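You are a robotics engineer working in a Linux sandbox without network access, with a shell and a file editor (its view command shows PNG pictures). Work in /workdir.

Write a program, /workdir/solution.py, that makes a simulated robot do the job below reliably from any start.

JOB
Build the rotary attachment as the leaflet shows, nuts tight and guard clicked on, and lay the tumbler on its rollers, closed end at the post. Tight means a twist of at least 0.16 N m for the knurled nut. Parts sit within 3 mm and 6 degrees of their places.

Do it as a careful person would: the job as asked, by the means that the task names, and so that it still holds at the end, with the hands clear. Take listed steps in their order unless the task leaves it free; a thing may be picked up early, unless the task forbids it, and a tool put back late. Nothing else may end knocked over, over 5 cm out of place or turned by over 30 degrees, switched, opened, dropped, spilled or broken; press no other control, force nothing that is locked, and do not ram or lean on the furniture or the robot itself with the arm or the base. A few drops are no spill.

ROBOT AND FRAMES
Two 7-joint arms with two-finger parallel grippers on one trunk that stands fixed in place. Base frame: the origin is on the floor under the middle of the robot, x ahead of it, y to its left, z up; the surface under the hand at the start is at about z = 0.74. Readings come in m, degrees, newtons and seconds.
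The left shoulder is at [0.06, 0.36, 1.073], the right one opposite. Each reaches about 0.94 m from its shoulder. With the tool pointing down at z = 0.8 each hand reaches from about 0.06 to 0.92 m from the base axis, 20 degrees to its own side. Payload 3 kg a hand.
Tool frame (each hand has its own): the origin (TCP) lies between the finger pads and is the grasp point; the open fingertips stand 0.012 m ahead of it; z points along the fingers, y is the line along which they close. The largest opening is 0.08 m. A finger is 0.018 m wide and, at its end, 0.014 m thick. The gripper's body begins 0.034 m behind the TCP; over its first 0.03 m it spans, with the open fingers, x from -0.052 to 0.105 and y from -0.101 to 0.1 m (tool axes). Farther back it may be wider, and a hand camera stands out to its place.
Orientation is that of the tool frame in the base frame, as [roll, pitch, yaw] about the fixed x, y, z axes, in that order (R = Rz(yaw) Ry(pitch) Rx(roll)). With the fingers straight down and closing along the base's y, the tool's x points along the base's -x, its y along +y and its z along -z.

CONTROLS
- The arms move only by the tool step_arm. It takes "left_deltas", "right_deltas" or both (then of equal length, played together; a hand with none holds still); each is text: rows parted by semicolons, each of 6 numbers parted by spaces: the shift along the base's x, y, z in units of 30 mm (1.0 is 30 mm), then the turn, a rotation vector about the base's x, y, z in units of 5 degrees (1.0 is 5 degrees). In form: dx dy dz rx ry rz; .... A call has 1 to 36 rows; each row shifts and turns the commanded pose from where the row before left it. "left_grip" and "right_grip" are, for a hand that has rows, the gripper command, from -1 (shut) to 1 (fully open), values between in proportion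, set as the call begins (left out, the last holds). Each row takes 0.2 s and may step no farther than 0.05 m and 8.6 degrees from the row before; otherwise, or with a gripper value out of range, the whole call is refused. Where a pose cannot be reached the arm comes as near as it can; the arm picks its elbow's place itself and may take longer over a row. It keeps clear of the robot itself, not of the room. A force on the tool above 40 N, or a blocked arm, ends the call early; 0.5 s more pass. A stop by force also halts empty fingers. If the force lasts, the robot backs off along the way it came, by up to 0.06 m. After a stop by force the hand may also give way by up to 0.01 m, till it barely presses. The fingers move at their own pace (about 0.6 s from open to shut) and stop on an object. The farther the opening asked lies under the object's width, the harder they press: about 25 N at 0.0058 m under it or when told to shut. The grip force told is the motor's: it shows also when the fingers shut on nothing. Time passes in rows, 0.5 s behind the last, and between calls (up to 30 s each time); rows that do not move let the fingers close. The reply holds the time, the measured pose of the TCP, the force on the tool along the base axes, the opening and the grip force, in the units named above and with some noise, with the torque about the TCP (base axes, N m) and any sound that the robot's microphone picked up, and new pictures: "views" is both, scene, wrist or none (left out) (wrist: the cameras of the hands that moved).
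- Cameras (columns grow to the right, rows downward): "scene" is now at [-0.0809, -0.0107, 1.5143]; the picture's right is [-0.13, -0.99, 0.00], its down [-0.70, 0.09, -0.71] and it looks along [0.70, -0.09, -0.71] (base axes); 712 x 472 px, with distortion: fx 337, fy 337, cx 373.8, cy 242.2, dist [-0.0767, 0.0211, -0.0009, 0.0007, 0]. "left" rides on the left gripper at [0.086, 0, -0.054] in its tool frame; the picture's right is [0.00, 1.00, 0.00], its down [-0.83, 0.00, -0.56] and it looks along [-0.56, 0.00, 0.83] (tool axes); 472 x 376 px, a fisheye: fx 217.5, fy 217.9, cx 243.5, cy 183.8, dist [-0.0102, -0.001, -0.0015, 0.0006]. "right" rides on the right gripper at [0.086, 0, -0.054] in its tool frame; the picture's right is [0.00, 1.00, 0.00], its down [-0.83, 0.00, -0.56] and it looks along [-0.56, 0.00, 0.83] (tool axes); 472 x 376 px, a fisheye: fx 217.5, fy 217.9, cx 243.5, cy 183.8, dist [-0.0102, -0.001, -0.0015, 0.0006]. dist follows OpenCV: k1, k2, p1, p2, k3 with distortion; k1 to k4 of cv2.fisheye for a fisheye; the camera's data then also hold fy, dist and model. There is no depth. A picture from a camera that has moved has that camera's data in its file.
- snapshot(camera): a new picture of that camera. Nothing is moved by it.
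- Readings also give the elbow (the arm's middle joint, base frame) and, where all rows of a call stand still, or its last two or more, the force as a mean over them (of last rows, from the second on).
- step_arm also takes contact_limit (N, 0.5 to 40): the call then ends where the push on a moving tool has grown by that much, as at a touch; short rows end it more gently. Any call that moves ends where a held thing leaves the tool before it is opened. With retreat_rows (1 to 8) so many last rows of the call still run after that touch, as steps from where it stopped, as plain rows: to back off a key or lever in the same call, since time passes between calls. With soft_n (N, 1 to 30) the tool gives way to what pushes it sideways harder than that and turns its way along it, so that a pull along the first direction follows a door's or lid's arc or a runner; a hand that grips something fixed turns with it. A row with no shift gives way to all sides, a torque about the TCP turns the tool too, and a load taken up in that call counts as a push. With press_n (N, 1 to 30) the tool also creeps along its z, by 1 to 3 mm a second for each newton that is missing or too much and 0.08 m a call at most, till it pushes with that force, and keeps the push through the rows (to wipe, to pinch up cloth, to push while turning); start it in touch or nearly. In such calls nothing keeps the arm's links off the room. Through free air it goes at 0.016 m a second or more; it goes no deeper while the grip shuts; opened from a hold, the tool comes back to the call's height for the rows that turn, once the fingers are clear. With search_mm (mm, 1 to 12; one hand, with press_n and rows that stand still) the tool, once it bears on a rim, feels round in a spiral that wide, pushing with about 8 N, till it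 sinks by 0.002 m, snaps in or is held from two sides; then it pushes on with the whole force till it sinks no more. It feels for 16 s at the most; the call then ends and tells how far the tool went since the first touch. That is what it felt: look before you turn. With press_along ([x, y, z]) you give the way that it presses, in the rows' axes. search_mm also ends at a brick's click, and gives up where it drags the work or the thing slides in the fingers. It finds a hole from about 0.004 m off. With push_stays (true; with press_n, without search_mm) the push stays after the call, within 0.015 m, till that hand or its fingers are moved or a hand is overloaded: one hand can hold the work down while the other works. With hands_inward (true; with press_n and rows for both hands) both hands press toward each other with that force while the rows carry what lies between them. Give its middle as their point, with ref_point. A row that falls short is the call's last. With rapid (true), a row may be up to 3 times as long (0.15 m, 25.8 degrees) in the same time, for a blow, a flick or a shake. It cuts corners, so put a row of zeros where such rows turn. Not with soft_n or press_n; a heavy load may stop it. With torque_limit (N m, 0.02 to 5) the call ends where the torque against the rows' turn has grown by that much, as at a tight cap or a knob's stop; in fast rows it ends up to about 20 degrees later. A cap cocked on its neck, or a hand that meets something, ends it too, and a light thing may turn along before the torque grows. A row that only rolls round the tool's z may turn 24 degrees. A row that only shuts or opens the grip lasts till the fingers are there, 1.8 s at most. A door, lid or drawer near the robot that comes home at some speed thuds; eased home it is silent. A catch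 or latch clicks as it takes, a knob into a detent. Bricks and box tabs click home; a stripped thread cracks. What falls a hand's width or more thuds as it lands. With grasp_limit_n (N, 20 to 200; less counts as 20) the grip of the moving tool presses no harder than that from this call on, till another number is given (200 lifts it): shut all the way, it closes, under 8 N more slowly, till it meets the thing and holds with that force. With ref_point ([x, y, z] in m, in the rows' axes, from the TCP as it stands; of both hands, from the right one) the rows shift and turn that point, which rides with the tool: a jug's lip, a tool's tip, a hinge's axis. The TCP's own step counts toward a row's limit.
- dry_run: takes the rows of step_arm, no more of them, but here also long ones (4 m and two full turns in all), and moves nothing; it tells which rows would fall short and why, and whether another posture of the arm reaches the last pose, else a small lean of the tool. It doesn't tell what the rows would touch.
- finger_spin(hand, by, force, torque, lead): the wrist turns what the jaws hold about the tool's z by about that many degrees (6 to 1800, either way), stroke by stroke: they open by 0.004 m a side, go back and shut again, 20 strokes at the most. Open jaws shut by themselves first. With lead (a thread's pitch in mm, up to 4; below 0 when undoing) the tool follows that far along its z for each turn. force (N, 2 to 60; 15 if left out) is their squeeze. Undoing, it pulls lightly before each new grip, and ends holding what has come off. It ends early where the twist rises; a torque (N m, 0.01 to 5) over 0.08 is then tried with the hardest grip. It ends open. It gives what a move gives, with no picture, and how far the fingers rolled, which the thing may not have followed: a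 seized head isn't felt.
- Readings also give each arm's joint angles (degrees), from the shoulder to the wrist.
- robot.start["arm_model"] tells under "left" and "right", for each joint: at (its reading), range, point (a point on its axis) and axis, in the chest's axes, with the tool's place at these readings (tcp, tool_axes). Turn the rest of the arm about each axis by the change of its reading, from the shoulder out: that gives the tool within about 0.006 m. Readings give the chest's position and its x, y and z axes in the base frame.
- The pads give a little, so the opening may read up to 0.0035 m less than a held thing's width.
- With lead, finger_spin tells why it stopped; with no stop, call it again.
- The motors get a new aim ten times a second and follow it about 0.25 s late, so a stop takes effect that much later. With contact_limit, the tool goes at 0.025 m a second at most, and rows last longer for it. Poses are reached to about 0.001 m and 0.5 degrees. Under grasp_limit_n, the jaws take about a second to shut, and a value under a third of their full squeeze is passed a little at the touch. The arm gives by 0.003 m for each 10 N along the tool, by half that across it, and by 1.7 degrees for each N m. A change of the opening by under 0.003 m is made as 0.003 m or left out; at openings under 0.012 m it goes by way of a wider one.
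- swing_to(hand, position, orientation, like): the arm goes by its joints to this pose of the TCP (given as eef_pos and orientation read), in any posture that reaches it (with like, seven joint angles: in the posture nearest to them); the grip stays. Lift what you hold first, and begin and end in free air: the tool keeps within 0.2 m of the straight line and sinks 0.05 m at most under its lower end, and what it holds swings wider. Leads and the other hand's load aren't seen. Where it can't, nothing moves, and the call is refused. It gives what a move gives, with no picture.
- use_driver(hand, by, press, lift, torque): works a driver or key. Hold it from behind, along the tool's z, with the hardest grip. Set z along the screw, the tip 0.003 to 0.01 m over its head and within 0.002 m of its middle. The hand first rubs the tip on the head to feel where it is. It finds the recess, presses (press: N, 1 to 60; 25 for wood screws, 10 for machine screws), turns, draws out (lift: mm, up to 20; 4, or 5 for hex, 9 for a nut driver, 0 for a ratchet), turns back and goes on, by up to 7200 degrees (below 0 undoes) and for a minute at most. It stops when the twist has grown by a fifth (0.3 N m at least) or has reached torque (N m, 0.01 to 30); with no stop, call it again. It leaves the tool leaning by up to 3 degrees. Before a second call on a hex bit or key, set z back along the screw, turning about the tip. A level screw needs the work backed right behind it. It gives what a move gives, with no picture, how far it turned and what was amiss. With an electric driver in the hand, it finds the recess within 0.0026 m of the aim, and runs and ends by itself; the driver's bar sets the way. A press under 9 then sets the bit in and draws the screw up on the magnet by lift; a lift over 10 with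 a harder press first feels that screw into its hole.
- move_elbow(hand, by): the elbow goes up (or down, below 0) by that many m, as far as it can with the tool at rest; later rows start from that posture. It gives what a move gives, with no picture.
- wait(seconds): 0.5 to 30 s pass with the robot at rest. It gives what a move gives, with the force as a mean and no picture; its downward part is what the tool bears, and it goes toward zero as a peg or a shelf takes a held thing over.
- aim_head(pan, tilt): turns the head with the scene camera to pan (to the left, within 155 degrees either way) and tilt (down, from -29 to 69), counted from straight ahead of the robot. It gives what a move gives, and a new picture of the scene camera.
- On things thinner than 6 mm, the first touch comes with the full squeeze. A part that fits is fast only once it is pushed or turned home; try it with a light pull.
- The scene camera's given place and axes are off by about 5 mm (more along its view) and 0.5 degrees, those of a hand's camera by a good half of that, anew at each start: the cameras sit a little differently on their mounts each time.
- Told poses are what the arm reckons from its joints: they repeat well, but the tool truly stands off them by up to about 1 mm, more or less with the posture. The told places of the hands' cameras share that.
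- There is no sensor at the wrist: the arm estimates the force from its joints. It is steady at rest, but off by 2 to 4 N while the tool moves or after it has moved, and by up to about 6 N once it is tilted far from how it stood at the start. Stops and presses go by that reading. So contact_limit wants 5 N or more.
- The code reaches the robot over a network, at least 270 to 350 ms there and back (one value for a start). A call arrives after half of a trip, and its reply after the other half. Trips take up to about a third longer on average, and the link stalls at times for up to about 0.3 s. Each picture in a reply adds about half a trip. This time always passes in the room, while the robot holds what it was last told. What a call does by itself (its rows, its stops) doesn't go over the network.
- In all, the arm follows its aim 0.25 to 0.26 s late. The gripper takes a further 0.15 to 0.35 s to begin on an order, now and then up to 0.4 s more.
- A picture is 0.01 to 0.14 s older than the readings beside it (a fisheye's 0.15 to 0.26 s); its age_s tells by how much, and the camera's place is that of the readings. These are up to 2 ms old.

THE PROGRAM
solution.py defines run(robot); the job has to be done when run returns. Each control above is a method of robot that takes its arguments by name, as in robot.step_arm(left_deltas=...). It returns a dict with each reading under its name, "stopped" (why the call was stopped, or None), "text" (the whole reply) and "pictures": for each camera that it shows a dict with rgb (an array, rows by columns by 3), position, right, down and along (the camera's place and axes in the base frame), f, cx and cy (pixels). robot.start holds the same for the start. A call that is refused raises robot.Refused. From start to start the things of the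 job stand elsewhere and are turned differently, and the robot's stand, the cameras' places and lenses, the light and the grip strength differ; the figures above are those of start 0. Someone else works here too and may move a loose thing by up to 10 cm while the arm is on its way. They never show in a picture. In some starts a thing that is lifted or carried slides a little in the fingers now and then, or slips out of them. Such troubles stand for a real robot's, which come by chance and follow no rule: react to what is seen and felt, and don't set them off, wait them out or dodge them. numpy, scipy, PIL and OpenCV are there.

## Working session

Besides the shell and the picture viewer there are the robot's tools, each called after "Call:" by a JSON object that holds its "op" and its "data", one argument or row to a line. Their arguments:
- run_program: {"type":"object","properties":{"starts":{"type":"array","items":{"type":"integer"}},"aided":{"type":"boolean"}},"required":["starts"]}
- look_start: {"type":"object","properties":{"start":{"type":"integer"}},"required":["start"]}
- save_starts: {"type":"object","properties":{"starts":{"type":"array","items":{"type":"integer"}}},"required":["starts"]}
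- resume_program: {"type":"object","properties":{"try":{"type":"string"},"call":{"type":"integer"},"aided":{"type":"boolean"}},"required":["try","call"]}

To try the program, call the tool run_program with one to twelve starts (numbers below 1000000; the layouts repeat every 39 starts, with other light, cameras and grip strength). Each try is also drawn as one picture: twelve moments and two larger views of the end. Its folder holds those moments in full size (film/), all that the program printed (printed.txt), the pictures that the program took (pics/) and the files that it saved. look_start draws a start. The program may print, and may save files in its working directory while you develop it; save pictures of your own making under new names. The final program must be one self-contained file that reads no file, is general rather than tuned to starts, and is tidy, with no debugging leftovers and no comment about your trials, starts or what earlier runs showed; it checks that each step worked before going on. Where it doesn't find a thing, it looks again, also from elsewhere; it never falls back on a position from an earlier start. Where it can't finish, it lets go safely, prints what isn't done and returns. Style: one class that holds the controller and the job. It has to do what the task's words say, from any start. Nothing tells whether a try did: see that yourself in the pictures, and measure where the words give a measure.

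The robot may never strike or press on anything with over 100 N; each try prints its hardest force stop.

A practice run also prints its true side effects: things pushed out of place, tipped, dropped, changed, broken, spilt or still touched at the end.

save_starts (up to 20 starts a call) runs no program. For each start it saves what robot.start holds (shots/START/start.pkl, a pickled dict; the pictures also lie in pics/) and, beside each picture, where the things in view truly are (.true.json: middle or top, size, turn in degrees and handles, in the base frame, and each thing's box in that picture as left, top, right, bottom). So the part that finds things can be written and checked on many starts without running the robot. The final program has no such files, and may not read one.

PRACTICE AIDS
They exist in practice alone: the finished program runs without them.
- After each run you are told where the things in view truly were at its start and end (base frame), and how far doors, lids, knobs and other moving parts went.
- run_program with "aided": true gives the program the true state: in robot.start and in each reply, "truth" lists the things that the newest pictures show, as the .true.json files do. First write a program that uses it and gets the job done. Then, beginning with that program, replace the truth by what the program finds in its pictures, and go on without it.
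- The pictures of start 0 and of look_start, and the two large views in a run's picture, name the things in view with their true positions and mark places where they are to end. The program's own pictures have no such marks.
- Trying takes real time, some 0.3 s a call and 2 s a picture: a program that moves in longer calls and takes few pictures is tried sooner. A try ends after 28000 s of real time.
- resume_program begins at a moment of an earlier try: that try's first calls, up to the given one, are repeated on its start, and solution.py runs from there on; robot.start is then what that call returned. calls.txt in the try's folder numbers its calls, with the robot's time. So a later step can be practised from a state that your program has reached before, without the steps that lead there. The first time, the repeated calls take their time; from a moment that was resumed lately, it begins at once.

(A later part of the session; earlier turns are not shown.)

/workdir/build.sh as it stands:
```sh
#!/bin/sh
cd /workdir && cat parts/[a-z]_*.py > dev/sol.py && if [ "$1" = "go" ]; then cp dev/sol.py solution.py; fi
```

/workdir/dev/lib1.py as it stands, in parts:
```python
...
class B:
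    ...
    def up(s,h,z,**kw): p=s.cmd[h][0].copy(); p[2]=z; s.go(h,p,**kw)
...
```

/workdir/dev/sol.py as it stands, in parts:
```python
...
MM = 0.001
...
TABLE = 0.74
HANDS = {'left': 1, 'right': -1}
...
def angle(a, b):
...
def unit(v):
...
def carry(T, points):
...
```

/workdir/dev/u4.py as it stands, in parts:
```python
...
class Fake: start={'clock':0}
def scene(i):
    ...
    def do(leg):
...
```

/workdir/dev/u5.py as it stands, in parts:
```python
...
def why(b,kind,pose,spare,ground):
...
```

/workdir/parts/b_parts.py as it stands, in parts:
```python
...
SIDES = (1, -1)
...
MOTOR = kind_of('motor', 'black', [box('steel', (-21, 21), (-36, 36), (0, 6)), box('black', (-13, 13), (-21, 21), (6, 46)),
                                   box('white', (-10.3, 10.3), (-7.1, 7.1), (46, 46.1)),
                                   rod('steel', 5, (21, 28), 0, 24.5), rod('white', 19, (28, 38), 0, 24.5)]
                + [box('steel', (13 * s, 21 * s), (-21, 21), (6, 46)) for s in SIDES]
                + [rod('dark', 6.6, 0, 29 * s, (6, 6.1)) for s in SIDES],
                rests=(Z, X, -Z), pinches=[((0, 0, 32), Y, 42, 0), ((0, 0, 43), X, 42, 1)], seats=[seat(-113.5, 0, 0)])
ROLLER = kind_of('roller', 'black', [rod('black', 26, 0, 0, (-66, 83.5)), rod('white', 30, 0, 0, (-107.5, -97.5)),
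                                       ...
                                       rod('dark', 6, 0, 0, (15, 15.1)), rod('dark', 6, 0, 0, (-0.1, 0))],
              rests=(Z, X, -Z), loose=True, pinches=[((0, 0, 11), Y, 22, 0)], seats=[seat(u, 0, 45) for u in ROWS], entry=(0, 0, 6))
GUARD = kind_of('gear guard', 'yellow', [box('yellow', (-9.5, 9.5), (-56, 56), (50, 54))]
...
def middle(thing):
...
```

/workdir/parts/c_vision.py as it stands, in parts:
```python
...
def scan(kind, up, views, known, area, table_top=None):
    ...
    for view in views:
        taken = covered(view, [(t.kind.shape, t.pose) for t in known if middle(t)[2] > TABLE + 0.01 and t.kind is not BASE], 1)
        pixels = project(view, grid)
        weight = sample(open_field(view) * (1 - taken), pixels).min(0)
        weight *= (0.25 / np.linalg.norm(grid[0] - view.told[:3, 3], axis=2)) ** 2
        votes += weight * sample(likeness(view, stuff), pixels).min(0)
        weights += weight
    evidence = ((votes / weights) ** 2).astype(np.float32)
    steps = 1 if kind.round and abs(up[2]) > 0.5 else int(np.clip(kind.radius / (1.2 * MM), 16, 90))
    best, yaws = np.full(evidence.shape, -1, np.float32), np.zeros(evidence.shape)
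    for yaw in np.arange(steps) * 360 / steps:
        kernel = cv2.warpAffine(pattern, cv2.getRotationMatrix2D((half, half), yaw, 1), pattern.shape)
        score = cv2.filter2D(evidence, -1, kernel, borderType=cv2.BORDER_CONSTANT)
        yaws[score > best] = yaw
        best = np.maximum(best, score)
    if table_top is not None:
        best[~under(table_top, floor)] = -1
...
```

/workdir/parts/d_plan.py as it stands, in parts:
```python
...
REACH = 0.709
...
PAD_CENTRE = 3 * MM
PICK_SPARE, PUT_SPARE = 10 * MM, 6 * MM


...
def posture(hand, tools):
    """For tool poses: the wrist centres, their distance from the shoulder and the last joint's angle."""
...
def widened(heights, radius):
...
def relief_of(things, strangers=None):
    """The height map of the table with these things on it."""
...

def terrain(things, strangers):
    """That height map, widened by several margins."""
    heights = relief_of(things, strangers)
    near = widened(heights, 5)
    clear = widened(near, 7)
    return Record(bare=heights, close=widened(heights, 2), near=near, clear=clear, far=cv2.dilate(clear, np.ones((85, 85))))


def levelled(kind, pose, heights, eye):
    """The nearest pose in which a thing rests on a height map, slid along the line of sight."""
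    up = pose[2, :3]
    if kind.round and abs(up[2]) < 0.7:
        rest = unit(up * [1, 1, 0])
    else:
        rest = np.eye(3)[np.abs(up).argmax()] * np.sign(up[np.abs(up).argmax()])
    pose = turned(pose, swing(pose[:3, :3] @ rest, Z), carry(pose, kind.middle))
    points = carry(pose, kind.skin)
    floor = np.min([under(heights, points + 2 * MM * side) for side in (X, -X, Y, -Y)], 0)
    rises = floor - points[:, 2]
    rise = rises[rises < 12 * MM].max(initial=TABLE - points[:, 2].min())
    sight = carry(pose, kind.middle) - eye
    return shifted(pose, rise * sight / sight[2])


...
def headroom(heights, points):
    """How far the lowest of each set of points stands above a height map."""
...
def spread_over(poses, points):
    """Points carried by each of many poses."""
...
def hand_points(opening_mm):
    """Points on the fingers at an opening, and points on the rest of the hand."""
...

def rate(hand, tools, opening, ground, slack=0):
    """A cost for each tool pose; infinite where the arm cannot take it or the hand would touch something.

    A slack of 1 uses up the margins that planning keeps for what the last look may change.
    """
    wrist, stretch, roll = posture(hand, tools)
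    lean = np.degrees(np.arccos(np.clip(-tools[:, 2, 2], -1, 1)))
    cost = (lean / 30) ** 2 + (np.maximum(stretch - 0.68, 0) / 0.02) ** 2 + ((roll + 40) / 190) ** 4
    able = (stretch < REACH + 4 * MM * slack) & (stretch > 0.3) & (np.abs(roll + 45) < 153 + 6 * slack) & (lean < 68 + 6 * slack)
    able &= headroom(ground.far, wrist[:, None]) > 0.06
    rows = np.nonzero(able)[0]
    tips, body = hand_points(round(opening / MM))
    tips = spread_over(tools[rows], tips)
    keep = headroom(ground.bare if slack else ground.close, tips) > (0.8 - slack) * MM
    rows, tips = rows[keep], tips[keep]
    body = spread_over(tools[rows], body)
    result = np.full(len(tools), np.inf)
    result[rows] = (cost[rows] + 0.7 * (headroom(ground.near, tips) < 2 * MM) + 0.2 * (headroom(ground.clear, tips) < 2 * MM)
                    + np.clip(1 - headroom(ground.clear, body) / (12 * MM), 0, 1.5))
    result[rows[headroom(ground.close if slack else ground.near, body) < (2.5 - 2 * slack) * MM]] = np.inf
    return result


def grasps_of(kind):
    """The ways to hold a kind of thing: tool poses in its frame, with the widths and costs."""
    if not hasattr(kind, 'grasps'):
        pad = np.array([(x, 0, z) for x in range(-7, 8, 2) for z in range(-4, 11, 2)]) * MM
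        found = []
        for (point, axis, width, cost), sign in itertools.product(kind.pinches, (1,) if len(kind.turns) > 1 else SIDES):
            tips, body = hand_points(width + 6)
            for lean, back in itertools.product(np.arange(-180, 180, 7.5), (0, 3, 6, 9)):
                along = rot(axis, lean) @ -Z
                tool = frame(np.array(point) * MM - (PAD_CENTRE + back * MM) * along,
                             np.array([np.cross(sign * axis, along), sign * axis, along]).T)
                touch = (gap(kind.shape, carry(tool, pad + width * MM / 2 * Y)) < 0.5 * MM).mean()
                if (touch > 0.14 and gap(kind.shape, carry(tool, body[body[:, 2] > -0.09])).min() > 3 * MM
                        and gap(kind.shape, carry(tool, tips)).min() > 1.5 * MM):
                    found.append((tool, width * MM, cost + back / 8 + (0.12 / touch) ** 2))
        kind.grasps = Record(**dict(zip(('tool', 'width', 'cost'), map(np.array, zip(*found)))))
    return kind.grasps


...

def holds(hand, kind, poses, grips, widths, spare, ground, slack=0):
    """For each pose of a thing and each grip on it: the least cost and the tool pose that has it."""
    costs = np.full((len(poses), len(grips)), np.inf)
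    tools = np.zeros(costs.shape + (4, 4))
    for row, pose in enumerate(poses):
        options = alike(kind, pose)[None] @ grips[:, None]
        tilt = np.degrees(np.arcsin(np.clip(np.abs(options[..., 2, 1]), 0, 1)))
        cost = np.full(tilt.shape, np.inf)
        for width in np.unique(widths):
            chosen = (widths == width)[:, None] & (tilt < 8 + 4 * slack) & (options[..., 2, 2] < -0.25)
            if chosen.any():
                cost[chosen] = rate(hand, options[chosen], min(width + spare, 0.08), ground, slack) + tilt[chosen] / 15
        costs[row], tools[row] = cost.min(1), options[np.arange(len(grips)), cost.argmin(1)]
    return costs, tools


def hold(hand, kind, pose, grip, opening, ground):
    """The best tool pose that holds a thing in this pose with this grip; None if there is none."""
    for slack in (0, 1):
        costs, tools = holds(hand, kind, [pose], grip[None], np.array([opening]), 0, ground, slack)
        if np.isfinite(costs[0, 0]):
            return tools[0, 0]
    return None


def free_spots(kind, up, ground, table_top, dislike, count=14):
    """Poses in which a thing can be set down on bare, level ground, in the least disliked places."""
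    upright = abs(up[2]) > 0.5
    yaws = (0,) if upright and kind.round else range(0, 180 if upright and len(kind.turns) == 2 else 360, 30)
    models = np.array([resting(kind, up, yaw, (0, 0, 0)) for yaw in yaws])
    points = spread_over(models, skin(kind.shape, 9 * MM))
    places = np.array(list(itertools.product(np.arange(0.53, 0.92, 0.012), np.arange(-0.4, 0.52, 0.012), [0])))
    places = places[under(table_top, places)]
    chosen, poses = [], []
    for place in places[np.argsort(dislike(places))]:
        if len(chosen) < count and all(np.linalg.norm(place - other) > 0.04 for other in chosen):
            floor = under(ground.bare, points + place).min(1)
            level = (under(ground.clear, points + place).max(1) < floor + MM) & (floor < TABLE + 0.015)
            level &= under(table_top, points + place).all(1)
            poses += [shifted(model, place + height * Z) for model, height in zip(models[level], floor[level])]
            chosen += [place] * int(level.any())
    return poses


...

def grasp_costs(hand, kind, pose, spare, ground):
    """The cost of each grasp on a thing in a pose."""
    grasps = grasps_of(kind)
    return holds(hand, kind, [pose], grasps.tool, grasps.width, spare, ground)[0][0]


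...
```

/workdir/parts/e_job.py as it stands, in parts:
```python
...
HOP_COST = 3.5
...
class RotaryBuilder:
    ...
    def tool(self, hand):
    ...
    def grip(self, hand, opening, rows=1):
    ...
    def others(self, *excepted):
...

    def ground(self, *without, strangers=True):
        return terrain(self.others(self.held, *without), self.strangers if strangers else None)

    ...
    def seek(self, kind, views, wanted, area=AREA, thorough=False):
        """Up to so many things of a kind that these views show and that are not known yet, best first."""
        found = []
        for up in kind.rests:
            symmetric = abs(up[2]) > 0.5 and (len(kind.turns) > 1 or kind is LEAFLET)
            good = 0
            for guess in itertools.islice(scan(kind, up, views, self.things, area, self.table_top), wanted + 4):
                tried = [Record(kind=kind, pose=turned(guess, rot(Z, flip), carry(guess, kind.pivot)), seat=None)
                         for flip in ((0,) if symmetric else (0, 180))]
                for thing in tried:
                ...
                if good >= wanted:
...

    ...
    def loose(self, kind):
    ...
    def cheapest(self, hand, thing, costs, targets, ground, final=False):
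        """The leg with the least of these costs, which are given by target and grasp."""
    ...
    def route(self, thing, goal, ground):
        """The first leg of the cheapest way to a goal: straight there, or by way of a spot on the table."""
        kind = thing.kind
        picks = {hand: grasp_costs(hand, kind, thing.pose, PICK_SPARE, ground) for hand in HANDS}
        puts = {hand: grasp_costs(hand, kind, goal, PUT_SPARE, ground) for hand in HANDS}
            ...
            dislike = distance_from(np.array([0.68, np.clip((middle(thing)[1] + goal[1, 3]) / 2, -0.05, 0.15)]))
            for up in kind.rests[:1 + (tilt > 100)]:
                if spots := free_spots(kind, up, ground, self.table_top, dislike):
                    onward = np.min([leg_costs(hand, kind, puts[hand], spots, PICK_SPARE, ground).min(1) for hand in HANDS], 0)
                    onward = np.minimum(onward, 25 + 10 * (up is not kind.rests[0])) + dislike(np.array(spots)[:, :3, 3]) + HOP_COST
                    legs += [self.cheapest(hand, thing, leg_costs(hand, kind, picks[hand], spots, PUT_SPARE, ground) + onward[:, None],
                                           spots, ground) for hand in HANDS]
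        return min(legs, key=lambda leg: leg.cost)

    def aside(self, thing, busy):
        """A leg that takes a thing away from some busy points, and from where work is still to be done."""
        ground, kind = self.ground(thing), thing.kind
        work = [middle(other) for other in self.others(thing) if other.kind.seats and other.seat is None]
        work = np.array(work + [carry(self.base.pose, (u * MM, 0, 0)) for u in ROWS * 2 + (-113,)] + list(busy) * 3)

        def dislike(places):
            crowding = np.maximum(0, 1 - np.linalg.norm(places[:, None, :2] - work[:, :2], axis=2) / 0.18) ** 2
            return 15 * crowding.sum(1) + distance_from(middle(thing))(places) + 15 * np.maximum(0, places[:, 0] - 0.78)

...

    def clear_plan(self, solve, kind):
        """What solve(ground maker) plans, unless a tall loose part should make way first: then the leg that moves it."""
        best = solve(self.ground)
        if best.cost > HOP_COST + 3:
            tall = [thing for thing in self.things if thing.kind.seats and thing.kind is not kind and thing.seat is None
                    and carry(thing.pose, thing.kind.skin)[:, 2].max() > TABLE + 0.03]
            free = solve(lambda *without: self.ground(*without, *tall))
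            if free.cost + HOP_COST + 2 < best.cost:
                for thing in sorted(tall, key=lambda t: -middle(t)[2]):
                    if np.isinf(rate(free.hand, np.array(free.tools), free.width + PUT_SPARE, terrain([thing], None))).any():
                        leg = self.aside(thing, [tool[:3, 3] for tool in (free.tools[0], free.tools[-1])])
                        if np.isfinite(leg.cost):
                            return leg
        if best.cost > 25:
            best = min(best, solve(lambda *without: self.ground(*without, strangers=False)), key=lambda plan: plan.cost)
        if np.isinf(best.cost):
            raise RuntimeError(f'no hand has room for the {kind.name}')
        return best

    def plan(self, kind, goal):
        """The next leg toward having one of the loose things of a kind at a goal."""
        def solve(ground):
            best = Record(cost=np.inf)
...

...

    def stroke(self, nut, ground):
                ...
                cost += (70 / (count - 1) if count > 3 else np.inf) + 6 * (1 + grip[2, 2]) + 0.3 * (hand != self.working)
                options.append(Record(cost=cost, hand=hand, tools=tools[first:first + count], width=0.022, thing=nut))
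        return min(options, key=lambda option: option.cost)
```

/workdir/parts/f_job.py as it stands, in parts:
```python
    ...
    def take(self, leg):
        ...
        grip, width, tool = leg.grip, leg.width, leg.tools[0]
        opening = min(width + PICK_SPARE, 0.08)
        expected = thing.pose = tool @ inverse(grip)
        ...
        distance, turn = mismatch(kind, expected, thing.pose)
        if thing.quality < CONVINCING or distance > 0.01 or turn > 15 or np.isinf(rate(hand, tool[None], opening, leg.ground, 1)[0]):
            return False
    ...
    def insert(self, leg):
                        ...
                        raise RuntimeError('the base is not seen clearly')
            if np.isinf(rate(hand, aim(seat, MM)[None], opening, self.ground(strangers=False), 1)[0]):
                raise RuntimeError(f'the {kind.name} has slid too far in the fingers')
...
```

View /workdir/dev/m.png

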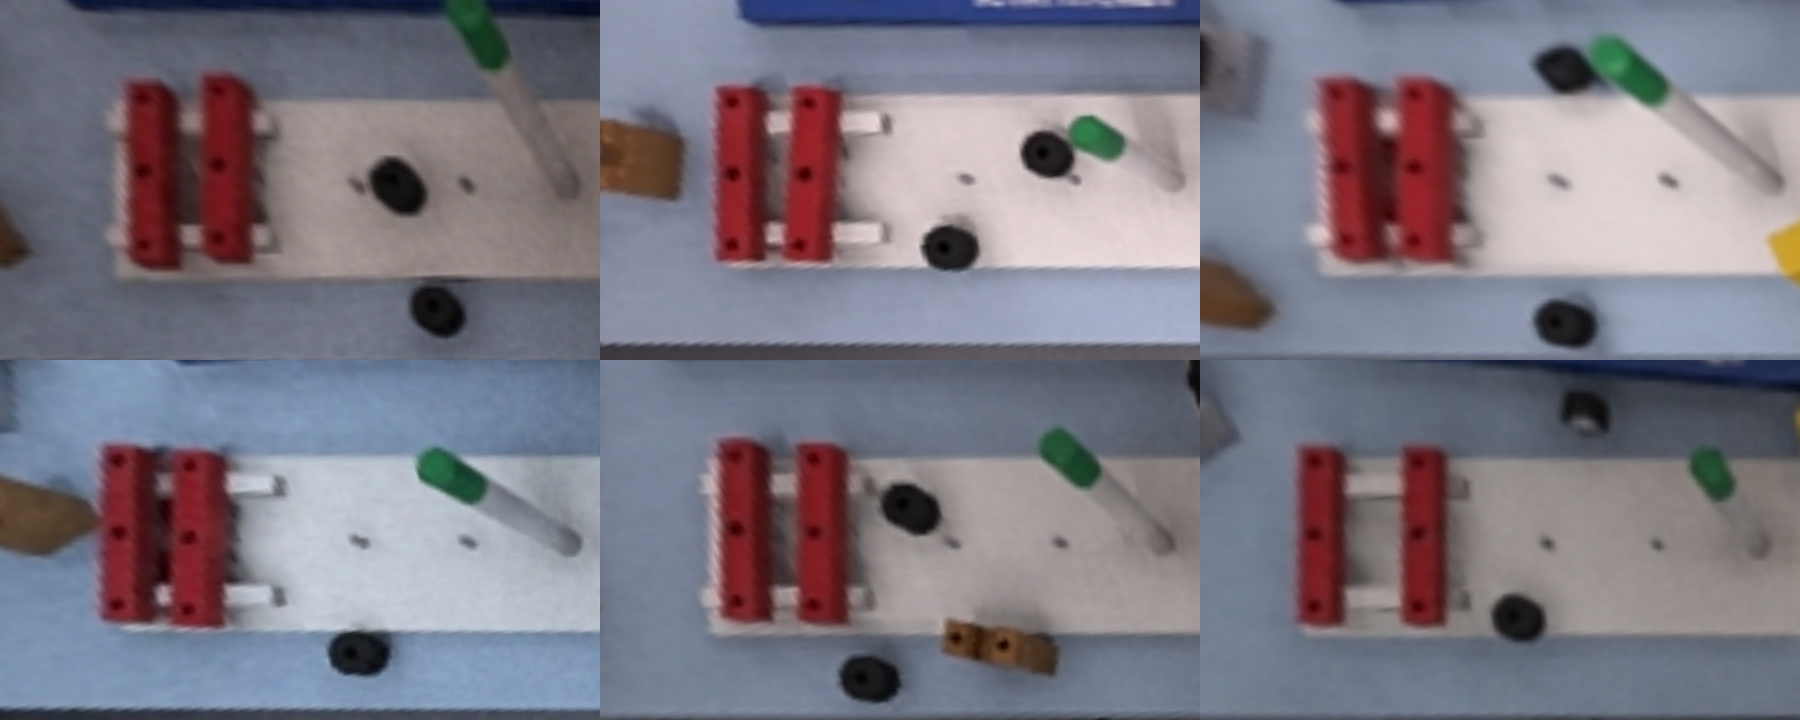

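```bash
cd /workdir; python - <<'E'
p='parts/d_plan.py'; s=open(p).read()
s=s.replace("PICK_SPARE, PUT_SPARE = 10 * MM, 6 * MM\n","PUT_SPARE = 6 * MM\n")
old=s[s.index("def terrain("):s.index("def levelled")]
new='''def terrain(things, strangers):
    """That height map, widened by several margins, with the reach and the spare opening that plans may use."""
    heights = relief_of(things, strangers)
    near = widened(heights, 5)
    clear = widened(near, 7)
    return Record(bare=heights, close=widened(heights, 2), near=near, clear=clear, far=cv2.dilate(clear, np.ones((85, 85))),
                  slack=0, spare=10 * MM)


def tight(ground):
    """The same ground with the least margins that will do."""
    return ground if ground.slack else Record(**{**vars(ground), 'close': ground.bare, 'near': ground.close, 'slack': 1, 'spare': 4.5 * MM})


'''
s=s.replace(old,new)
old=s[s.index("def rate("):s.index("def grasps_of")]
new='''def crowding(tools, opening, ground):
    """A cost for how near the hand comes to things in each tool pose; infinite where it would touch."""
    tips, body = hand_points(round(opening / MM))
    tips = spread_over(tools, tips)
    rows = np.nonzero(headroom(ground.close, tips) > (0.8 - ground.slack) * MM)[0]
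    tips, body = tips[rows], spread_over(tools[rows], body)
    cost = np.full(len(tools), np.inf)
    cost[rows] = (0.7 * (headroom(ground.near, tips) < 2 * MM) + 0.2 * (headroom(ground.clear, tips) < 2 * MM)
                  + np.clip(1 - headroom(ground.clear, body) / (12 * MM), 0, 1.5))
    cost[rows[headroom(ground.near, body) < (2.5 - 1.5 * ground.slack) * MM]] = np.inf
    return cost


def rate(hand, tools, opening, ground):
    """A cost for each tool pose; infinite where the arm cannot take it or the hand would touch something."""
    wrist, stretch, roll = posture(hand, tools)
    lean = np.degrees(np.arccos(np.clip(-tools[:, 2, 2], -1, 1)))
    able = (stretch < REACH + 4 * MM * ground.slack) & (stretch > 0.3) & (np.abs(roll + 45) < 153 + 6 * ground.slack)
    able &= (lean < 68 + 6 * ground.slack) & (headroom(ground.far, wrist[:, None]) > 0.06)
    cost = np.where(able, (lean / 30) ** 2 + (np.maximum(stretch - 0.68, 0) / 0.02) ** 2 + ((roll + 40) / 190) ** 4, np.inf)
    cost[able] += crowding(tools[able], opening, ground)
    return cost


'''
s=s.replace(old,new)
s=s.replace("spare, ground, slack=0):","spare, ground):").replace("(tilt < 8 + 4 * slack)","(tilt < 8 + 4 * ground.slack)").replace("0.08), ground, slack)","0.08), ground)")
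s=s.replace('''    for slack in (0, 1):
        costs, tools = holds(hand, kind, [pose], grip[None], np.array([opening]), 0, ground, slack)''','''    for margins in (ground, tight(ground)):
        costs, tools = holds(hand, kind, [pose], grip[None], np.array([opening]), 0, margins)''')
s=s.replace("    upright = abs(up[2]) > 0.5\n    yaws = (0,)","    upright = abs(up[2]) > 0.9\n    yaws = (0,)")
open(p,'w').write(s)
p='parts/c_vision.py'; s=open(p).read()
s=s.replace("steps = 1 if kind.round and abs(up[2]) > 0.5","steps = 1 if kind.round and abs(up[2]) > 0.9")
open(p,'w').write(s)
p='parts/b_parts.py'; s=open(p).read()
s=s.replace("rests=(Z, X, -Z), loose=True, pinches=[((0, 0, 11)","rests=(Z, unit(X + Z), X, -Z), loose=True, pinches=[((0, 0, 11)")
open(p,'w').write(s)
p='parts/e_job.py'; s=open(p).read()
s=s.replace("symmetric = abs(up[2]) > 0.5","symmetric = abs(up[2]) > 0.9")
s=s.replace("PICK_SPARE","ground.spare")
s=s.replace('''    def ground(self, *without, strangers=True):
        return terrain(self.others(self.held, *without), self.strangers if strangers else None)''','''    def ground(self, *without):
        return terrain(self.others(self.held, *without), self.strangers)''')
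s=s.replace('''            for up in kind.rests[:1 + (tilt > 100)]:
                if spots := free_spots(kind, up, ground, self.table_top, dislike):''','''            for up in kind.rests:
                if (up is kind.rests[0] or angle(up, Z) < tilt - 30) and (spots := free_spots(kind, up, ground, self.table_top, dislike)):''')
s=s.replace("25 + 10 * (up is not kind.rests[0]))","25 + angle(up, kind.rests[0]) / 10)")
s=s.replace('''        return min(legs, key=lambda leg: leg.cost)

    def aside''','''        best = min(legs, key=lambda leg: leg.cost)
        if not best.final:
            best.tools += self.cheapest(hand := min(HANDS, key=lambda h: puts[h].min()), thing, puts[hand][None], [goal], ground).tools[1:]
        return best

    def aside''')
old=s[s.index("    def clear_plan"):s.index("    def plan(")]
new='''    def clear_plan(self, solve, kind):
        """What solve(ground maker) plans, unless a tall loose part should make way first: then the leg that moves it."""
        best = Record(cost=np.inf)
        for ground in (self.ground, lambda *without: tight(self.ground(*without)),
                       lambda *without: tight(terrain(self.others(*without), None))):
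            best = min(best, solve(ground), key=lambda plan: plan.cost)
            if best.cost > HOP_COST + 3:
                tall = [thing for thing in self.things if thing.kind.seats and thing.kind is not kind and thing.seat is None
                        and carry(thing.pose, thing.kind.skin)[:, 2].max() > TABLE + 0.03]
                free = solve(lambda *without: ground(*without, *tall))
                for thing in sorted(tall, key=lambda t: -middle(t)[2]) if free.cost + HOP_COST + 2 < best.cost else ():
                    if np.isinf(crowding(np.array(free.tools), free.width + PUT_SPARE, terrain([thing], None))).any():
                        leg = self.aside(thing, [tool[:3, 3] for tool in free.tools[:1] + free.tools[-1:]], ground(thing))
                        if np.isfinite(leg.cost):
                            return leg
            if best.cost < 25:
                break
        if np.isinf(best.cost):
            raise RuntimeError(f'no hand has room for the {kind.name}')
        return best

'''
s=s.replace(old,new)
s=s.replace('''    def aside(self, thing, busy):''','''    def aside(self, thing, busy, ground):''').replace("        ground, kind = self.ground(thing), thing.kind\n        work","        kind = thing.kind\n        work")
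s=s.replace("tools=tools[first:first + count]","tools=list(tools[first:first + count])")
s=s.replace("            crowding = np.maximum","            nearness = np.maximum").replace("15 * crowding.sum(1)","15 * nearness.sum(1)")
open(p,'w').write(s)
p='parts/f_job.py'; s=open(p).read()
s=s.replace("opening = min(width + PICK_SPARE, 0.08)","opening = min(width + leg.ground.spare, 0.08)")
s=s.replace("rate(hand, tool[None], opening, leg.ground, 1)","rate(hand, tool[None], opening, tight(leg.ground))")
s=s.replace("self.ground(strangers=False), 1)","tight(terrain(self.others(thing), None)))")
open(p,'w').write(s)
E
sed -i 's/PICK_SPARE/10*MM/' dev/u5.py; ./build.sh; cd dev; export OMP_NUM_THREADS=1; (python u4.py 3 8 15 16 17 29 5 10 6 > o1.txt 2>&1 &  python u4.py 32 35 37 11 23 31 36 0 > o2.txt 2>&1; wait); cat o1.txt o2.txt; python - <<'E'
from u5 import *
b=scene(6); m=b.loose(MOTOR)[0]; why(b,MOTOR,m.pose,0.01,b.ground(m))
E
```

```text
Traceback (most recent call last):
  File "/workdir/dev/u4.py", line 42, in <module>
    for i in map(int,sys.argv[1:]): pickle.dump(simulate(i),open('legs%d.pkl'%i,'wb'))
                                                ~~~~~~~~^^^
  File "/workdir/dev/u4.py", line 28, in simulate
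    do(leg)
    ~~^^^^^
  File "/workdir/dev/u4.py", line 19, in do
    a,c=leg.tools; k=leg.thing.kind
    ^^^
ValueError: too many values to unpack (expected 2)
Traceback (most recent call last):
  File "/workdir/dev/u4.py", line 42, in <module>
    for i in map(int,sys.argv[1:]): pickle.dump(simulate(i),open('legs%d.pkl'%i,'wb'))
                                                ~~~~~~~~^^^
  File "/workdir/dev/u4.py", line 28, in simulate
    do(leg)
    ~~^^^^^
  File "/workdir/dev/u4.py", line 19, in do
    a,c=leg.tools; k=leg.thing.kind
    ^^^
ValueError: too many values to unpack (expected 2)
left 218 reach 8 min stretch 0.703 wrist 8 tips 8 body 0 both 0
    lean 52 tips 17.3 body -23.4 [0.93 0.37 0.79] worst body pt [0.95 0.27 0.83] in tool [ -21. -103.  -34.]
    lean 52 tips 17.3 body -23.4 [0.93 0.37 0.79] worst body pt [0.95 0.27 0.83] in tool [ 21. 103. -34.]
right 218 reach 0 min stretch 0.962 wrist 0 tips 0 body 0 both 0
    lean 68 tips 20.2 body -48.6 [0.94 0.38 0.77] worst body pt [0.91 0.45 0.69] in tool [105. -13. -40.]
    lean 68 tips 21.3 body -47.5 [0.94 0.38 0.77] worst body pt [0.91 0.45 0.69] in tool [105. -13. -40.]
```

```bash
cd /workdir; python - <<'E'
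p='parts/b_parts.py'; s=open(p).read()
s=s.replace("rests=(Z, X, -Z), pinches=[((0, 0, 32), Y, 42, 0), ((0, 0, 43), X, 42, 1)], seats","rests=(Z, X, -Z),\n                pinches=[((0, 0, 32), Y, 42, 0), ((0, 0, 43), X, 42, 1)]\n                + [((0, y * s, z), X, 42, 3) for y, z in ((16, 40), (20, 30), (20, 18)) for s in SIDES],\n                seats")
open(p,'w').write(s)
E
sed -i 's/a,c=leg.tools;/a,c=leg.tools[:2];/' dev/u4.py; ./build.sh; cd dev; export OMP_NUM_THREADS=1; (python u4.py 3 8 15 16 17 29 5 10 6 > o1.txt 2>&1 &  python u4.py 32 35 37 11 23 31 36 0 > o2.txt 2>&1; wait); cat o1.txt o2.txt; python - <<'E'
from u5 import *
b=scene(6); m=b.loose(MOTOR)[0]; why(b,MOTOR,m.pose,0.01,b.ground(m))
E
```

```text
3 18s blL14/14(2) blL7/7(1) tu>R22/22(5) bl>L0/0(6) blR14/14(3) blL29/29(4) mo>L37/37(12) moL0/0(0) ro>R0/0(12) roR14/15(6) roR7/9(2) baL7/7(2) baR30/29(7) nuL7/7(1) [L0 270] nuR7/7(1) [R0 270] guR22/22(3) poR7/7(0) tu>R22/22(12) tuL52/37(7)
8 9s blL14/14(3) blL7/7(1) tu>R22/22(7) blL7/7(2) !!bearing block moL0/0(0) roL23/22(3) roL15/14(7) baL0/0(2) baL7/7(2) nuL0/0(1) [L0 270] nu>L17/22(7) nuL7/7(1) [L0 270] guL0/0(2) poL0/0(0) tu>R29/29(13) tuL59/30(6)
15 8s blL14/14(3) blL22/22(2) tu>R14/14(6) bl>L7/7(6) blR7/7(2) !!bearing block moL7/7(1) roR14/15(3) roR0/4(2) baL7/7(2) baR30/29(6) nuL7/7(2) [L0 270] nuR0/0(1) [R0 270] guR22/22(3) poR7/7(0) tu>R22/22(12) tuL59/30(7)
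16 11s blL22/22(4) blL7/7(1) tu>R22/22(5) bl>L0/0(8) blR22/22(4) !!bearing block moL29/29(4) gu>L0/0(0) ro>R0/0(9) roL22/23(5) roR22/23(5) baL7/7(2) ba>L0/0(9) baR14/14(3) nuL0/0(3) [L0 270] nuR22/22(3) [R22 130] guL0/0(2) poR14/15(1) tu>R22/22(12) tuL52/37(6)
17 7s blL15/15(3) blL7/7(1) tu>R7/7(3) bl>L0/0(5) blR7/7(1) blL22/22(2) moL0/0(0) roR0/0(1) roR0/5(2) baR7/7(2) baR0/0(1) nuR14/15(4) [R0 270] nu>R1/22(7) nuR0/0(1) [R0 270] guR7/7(2) poR0/0(0) tuR67/23(10)
29 6s blL0/0(1) blL7/7(1) tu>R7/7(3) bl>L0/0(5) blR0/0(1) blR7/7(2) moL0/0(1) roR0/4(1) roR0/4(2) baL0/0(2) baR7/7(2) nuL0/0(2) [L0 270] nuR7/7(1) [R0 270] guR7/7(2) poR0/0(0) tu>R7/7(11) tuL52/37(6)
5 6s blL7/7(1) blL7/7(1) tu>R14/14(3) blL7/7(2) blL0/0(1) moL0/0(0) roL7/7(3) roR7/9(3) baL0/0(1) baL0/0(1) nuL0/0(1) [L0 270] nuL0/0(1) [L0 270] guL0/0(2) poL0/0(0) tu>R14/14(11) tuL52/37(6)
10 5s blL7/7(1) blL7/7(1) blL7/7(4) tu>L0/0(2) blL14/14(3) moL0/0(0) roL7/7(1) roL15/15(3) baL0/0(2) baL0/0(1) nuL7/7(2) [L0 270] nuL0/0(1) [L0 270] guL0/0(2) poL0/0(0) tuL59/30(6)
6 9s blL0/0(1) blL7/7(1) tu>L14/14(6) blL22/22(4) blL14/14(1) moL52/52(13) roL23/23(5) ro>R0/0(7) roL4/0(4) baL0/0(2) baL14/14(2) nuL0/0(1) [L0 270] po>L0/0(1) nu>L3/45(8) nuL14/14(1) [L22 130] guL0/0(2) poL7/7(1) tuL52/37(6)
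32 12s blL7/7(3) blL0/0(1) tu>R15/14(6) bl>L0/0(6) blR7/7(2) bl>L37/37(11) blR7/7(1) moL0/0(0) roR14/15(4) roR0/4(2) baL7/7(2) baR0/0(2) nuL7/7(1) [L0 270] nuR0/0(1) [R0 270] guR14/14(2) poR7/7(0) tu>R22/22(12) tuL52/37(6)
35 5s blL7/7(2) blL7/7(1) tu>R15/14(6) bl>L0/0(6) blR7/7(2) blL22/22(3) moL7/7(0) roR14/15(4) roR0/4(2) baL7/7(2) baR7/7(2) nuL7/7(2) [L0 270] nuR0/0(1) [R0 270] guR15/14(2) poR7/7(0) tu>R22/22(12) tuL52/37(6)
37 21s blL22/22(4) blL29/29(5) tu>R0/0(5) gu>L15/14(7) bl>L14/14(14) blR29/29(7) blL29/29(5) moL15/14(2) !!roller tu>L7/7(1) tu>L7/7(1) tu>L7/7(1) tu>L7/7(1) !!loop baL15/14(2) baL22/22(6) nuL14/14(2) [L29 120] nuR22/22(2) [R29 110] guL7/7(2) poR22/22(2) tuL59/31(9)
11 9s blL0/0(1) blL7/7(1) tu>R14/14(3) blL7/7(2) bl>L0/0(6) blL0/0(1) moL0/0(0) roL7/9(2) roL9/9(3) baL0/0(2) baL0/0(1) nuL7/7(1) [L0 270] nu>L6/22(7) nuL0/0(0) [L0 270] guL0/0(2) poL0/0(0) tu>R7/7(11) tuL59/30(6)
23 8s blL0/0(1) blL7/7(1) bl>L0/0(5) blR0/0(1) bl>L0/0(7) blR7/7(3) moL0/0(0) tu>R7/7(3) roR7/9(3) roR0/4(2) baL0/0(2) baR0/0(1) nuL7/7(2) [L0 270] nuR0/0(2) [R0 270] guR7/7(2) poR0/0(0) tu>R7/7(11) tuL52/37(6)
31 3s blL7/7(2) blL7/7(1) blR0/0(1) blL22/22(2) moL0/0(0) roR0/4(1) roR0/4(2) baL0/0(1) baR0/0(1) nuL0/0(1) [L0 270] nuR7/7(1) [R0 270] guR7/7(2) poR0/0(0) tuL52/37(6)
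36 11s blL7/7(2) blL7/7(1) tu>R7/7(3) blR7/7(1) blL14/15(3) moL0/0(0) roR0/0(1) roR0/5(2) baR7/7(2) baR0/0(1) nuL0/0(1) [L0 270] po>L0/0(1) nu>L0/45(11) nu>L14/29(7) nuR0/0(1) [R0 270] guR7/7(2) poR0/0(0) tuR67/23(10)
0 8s blL7/7(2) blL7/7(1) bl>L0/0(5) blR0/0(2) tu>R7/7(2) bl>L7/7(6) blR7/7(1) moL0/0(0) roR0/4(2) roR0/4(2) baR7/7(2) baR0/0(1) nuR7/7(1) [R0 270] nu>R22/22(7) nu>R7/37(7) nuR0/0(0) [R0 270] guR7/7(2) poR0/0(0) tuR67/23(9)
left 770 reach 97 min stretch 0.689 wrist 97 tips 51 body 1 both 0
    lean 60 tips 0.3 body 4.7 [0.92 0.36 0.79] worst body pt [0.91 0.25 0.78] in tool [-21. 103. -34.]
    lean 52 tips 2.2 body 1.3 [0.92 0.37 0.79] worst body pt [0.94 0.26 0.82] in tool [ 21. 103. -34.]
right 770 reach 0 min stretch 0.947 wrist 0 tips 0 body 0 both 0
    lean 68 tips 20.2 body -48.6 [0.94 0.38 0.77] worst body pt [0.91 0.45 0.69] in tool [105. -13. -40.]
    lean 68 tips 21.3 body -47.5 [0.94 0.38 0.77] worst body pt [0.91 0.45 0.69] in tool [105. -13. -40.]
```

```bash
cd /workdir; ls; ls parts dev runs; wc -l parts/*; cat build.sh
```

```text
build.sh
dev
parts
pics
runs
shots
solution.py
src
start0
dev:
a.png
cam.py
legs0.pkl
legs1.pkl
legs10.pkl
legs11.pkl
legs12.pkl
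legs13.pkl
legs14.pkl
legs15.pkl
legs16.pkl
legs17.pkl
legs18.pkl
legs19.pkl
legs2.pkl
legs20.pkl
legs21.pkl
legs22.pkl
legs23.pkl
legs24.pkl
legs25.pkl
legs26.pkl
legs27.pkl
legs28.pkl
legs29.pkl
legs3.pkl
legs30.pkl
legs31.pkl
legs32.pkl
legs33.pkl
legs34.pkl
legs35.pkl
legs36.pkl
legs37.pkl
legs38.pkl
legs4.pkl
legs5.pkl
legs6.pkl
legs7.pkl
legs8.pkl
legs9.pkl
lib0.py
lib1.py
m.png
m1.png
m2.png
m2.py
m3.png
meas.py
mont.py
o1.txt
o2.txt
off.py
par1.pkl
par2.pkl
prof
sol.py
t1.py
t2.py
t3.py
t4.py
t5.py
t6.py
t7.py
truth.py
u1.py
u2.py
u3.py
u4.py
u5.py

parts:
a_geom.py
b_parts.py
c_vision.py
d_plan.py
e_job.py
f_job.py

runs:
003_start3
004_start0
005_start0
006_start0
007_start0
008_start0
009_start1
009_start2
009_start3
009_start37
009_start6
009_start7
010_start0
011_start0
012_start0
  198 parts/a_geom.py
  124 parts/b_parts.py
  262 parts/c_vision.py
  293 parts/d_plan.py
  377 parts/e_job.py
  241 parts/f_job.py
 1495 total
#!/bin/sh
cd /workdir && cat parts/[a-z]_*.py > dev/sol.py && if [ "$1" = "go" ]; then cp dev/sol.py solution.py; fi
```

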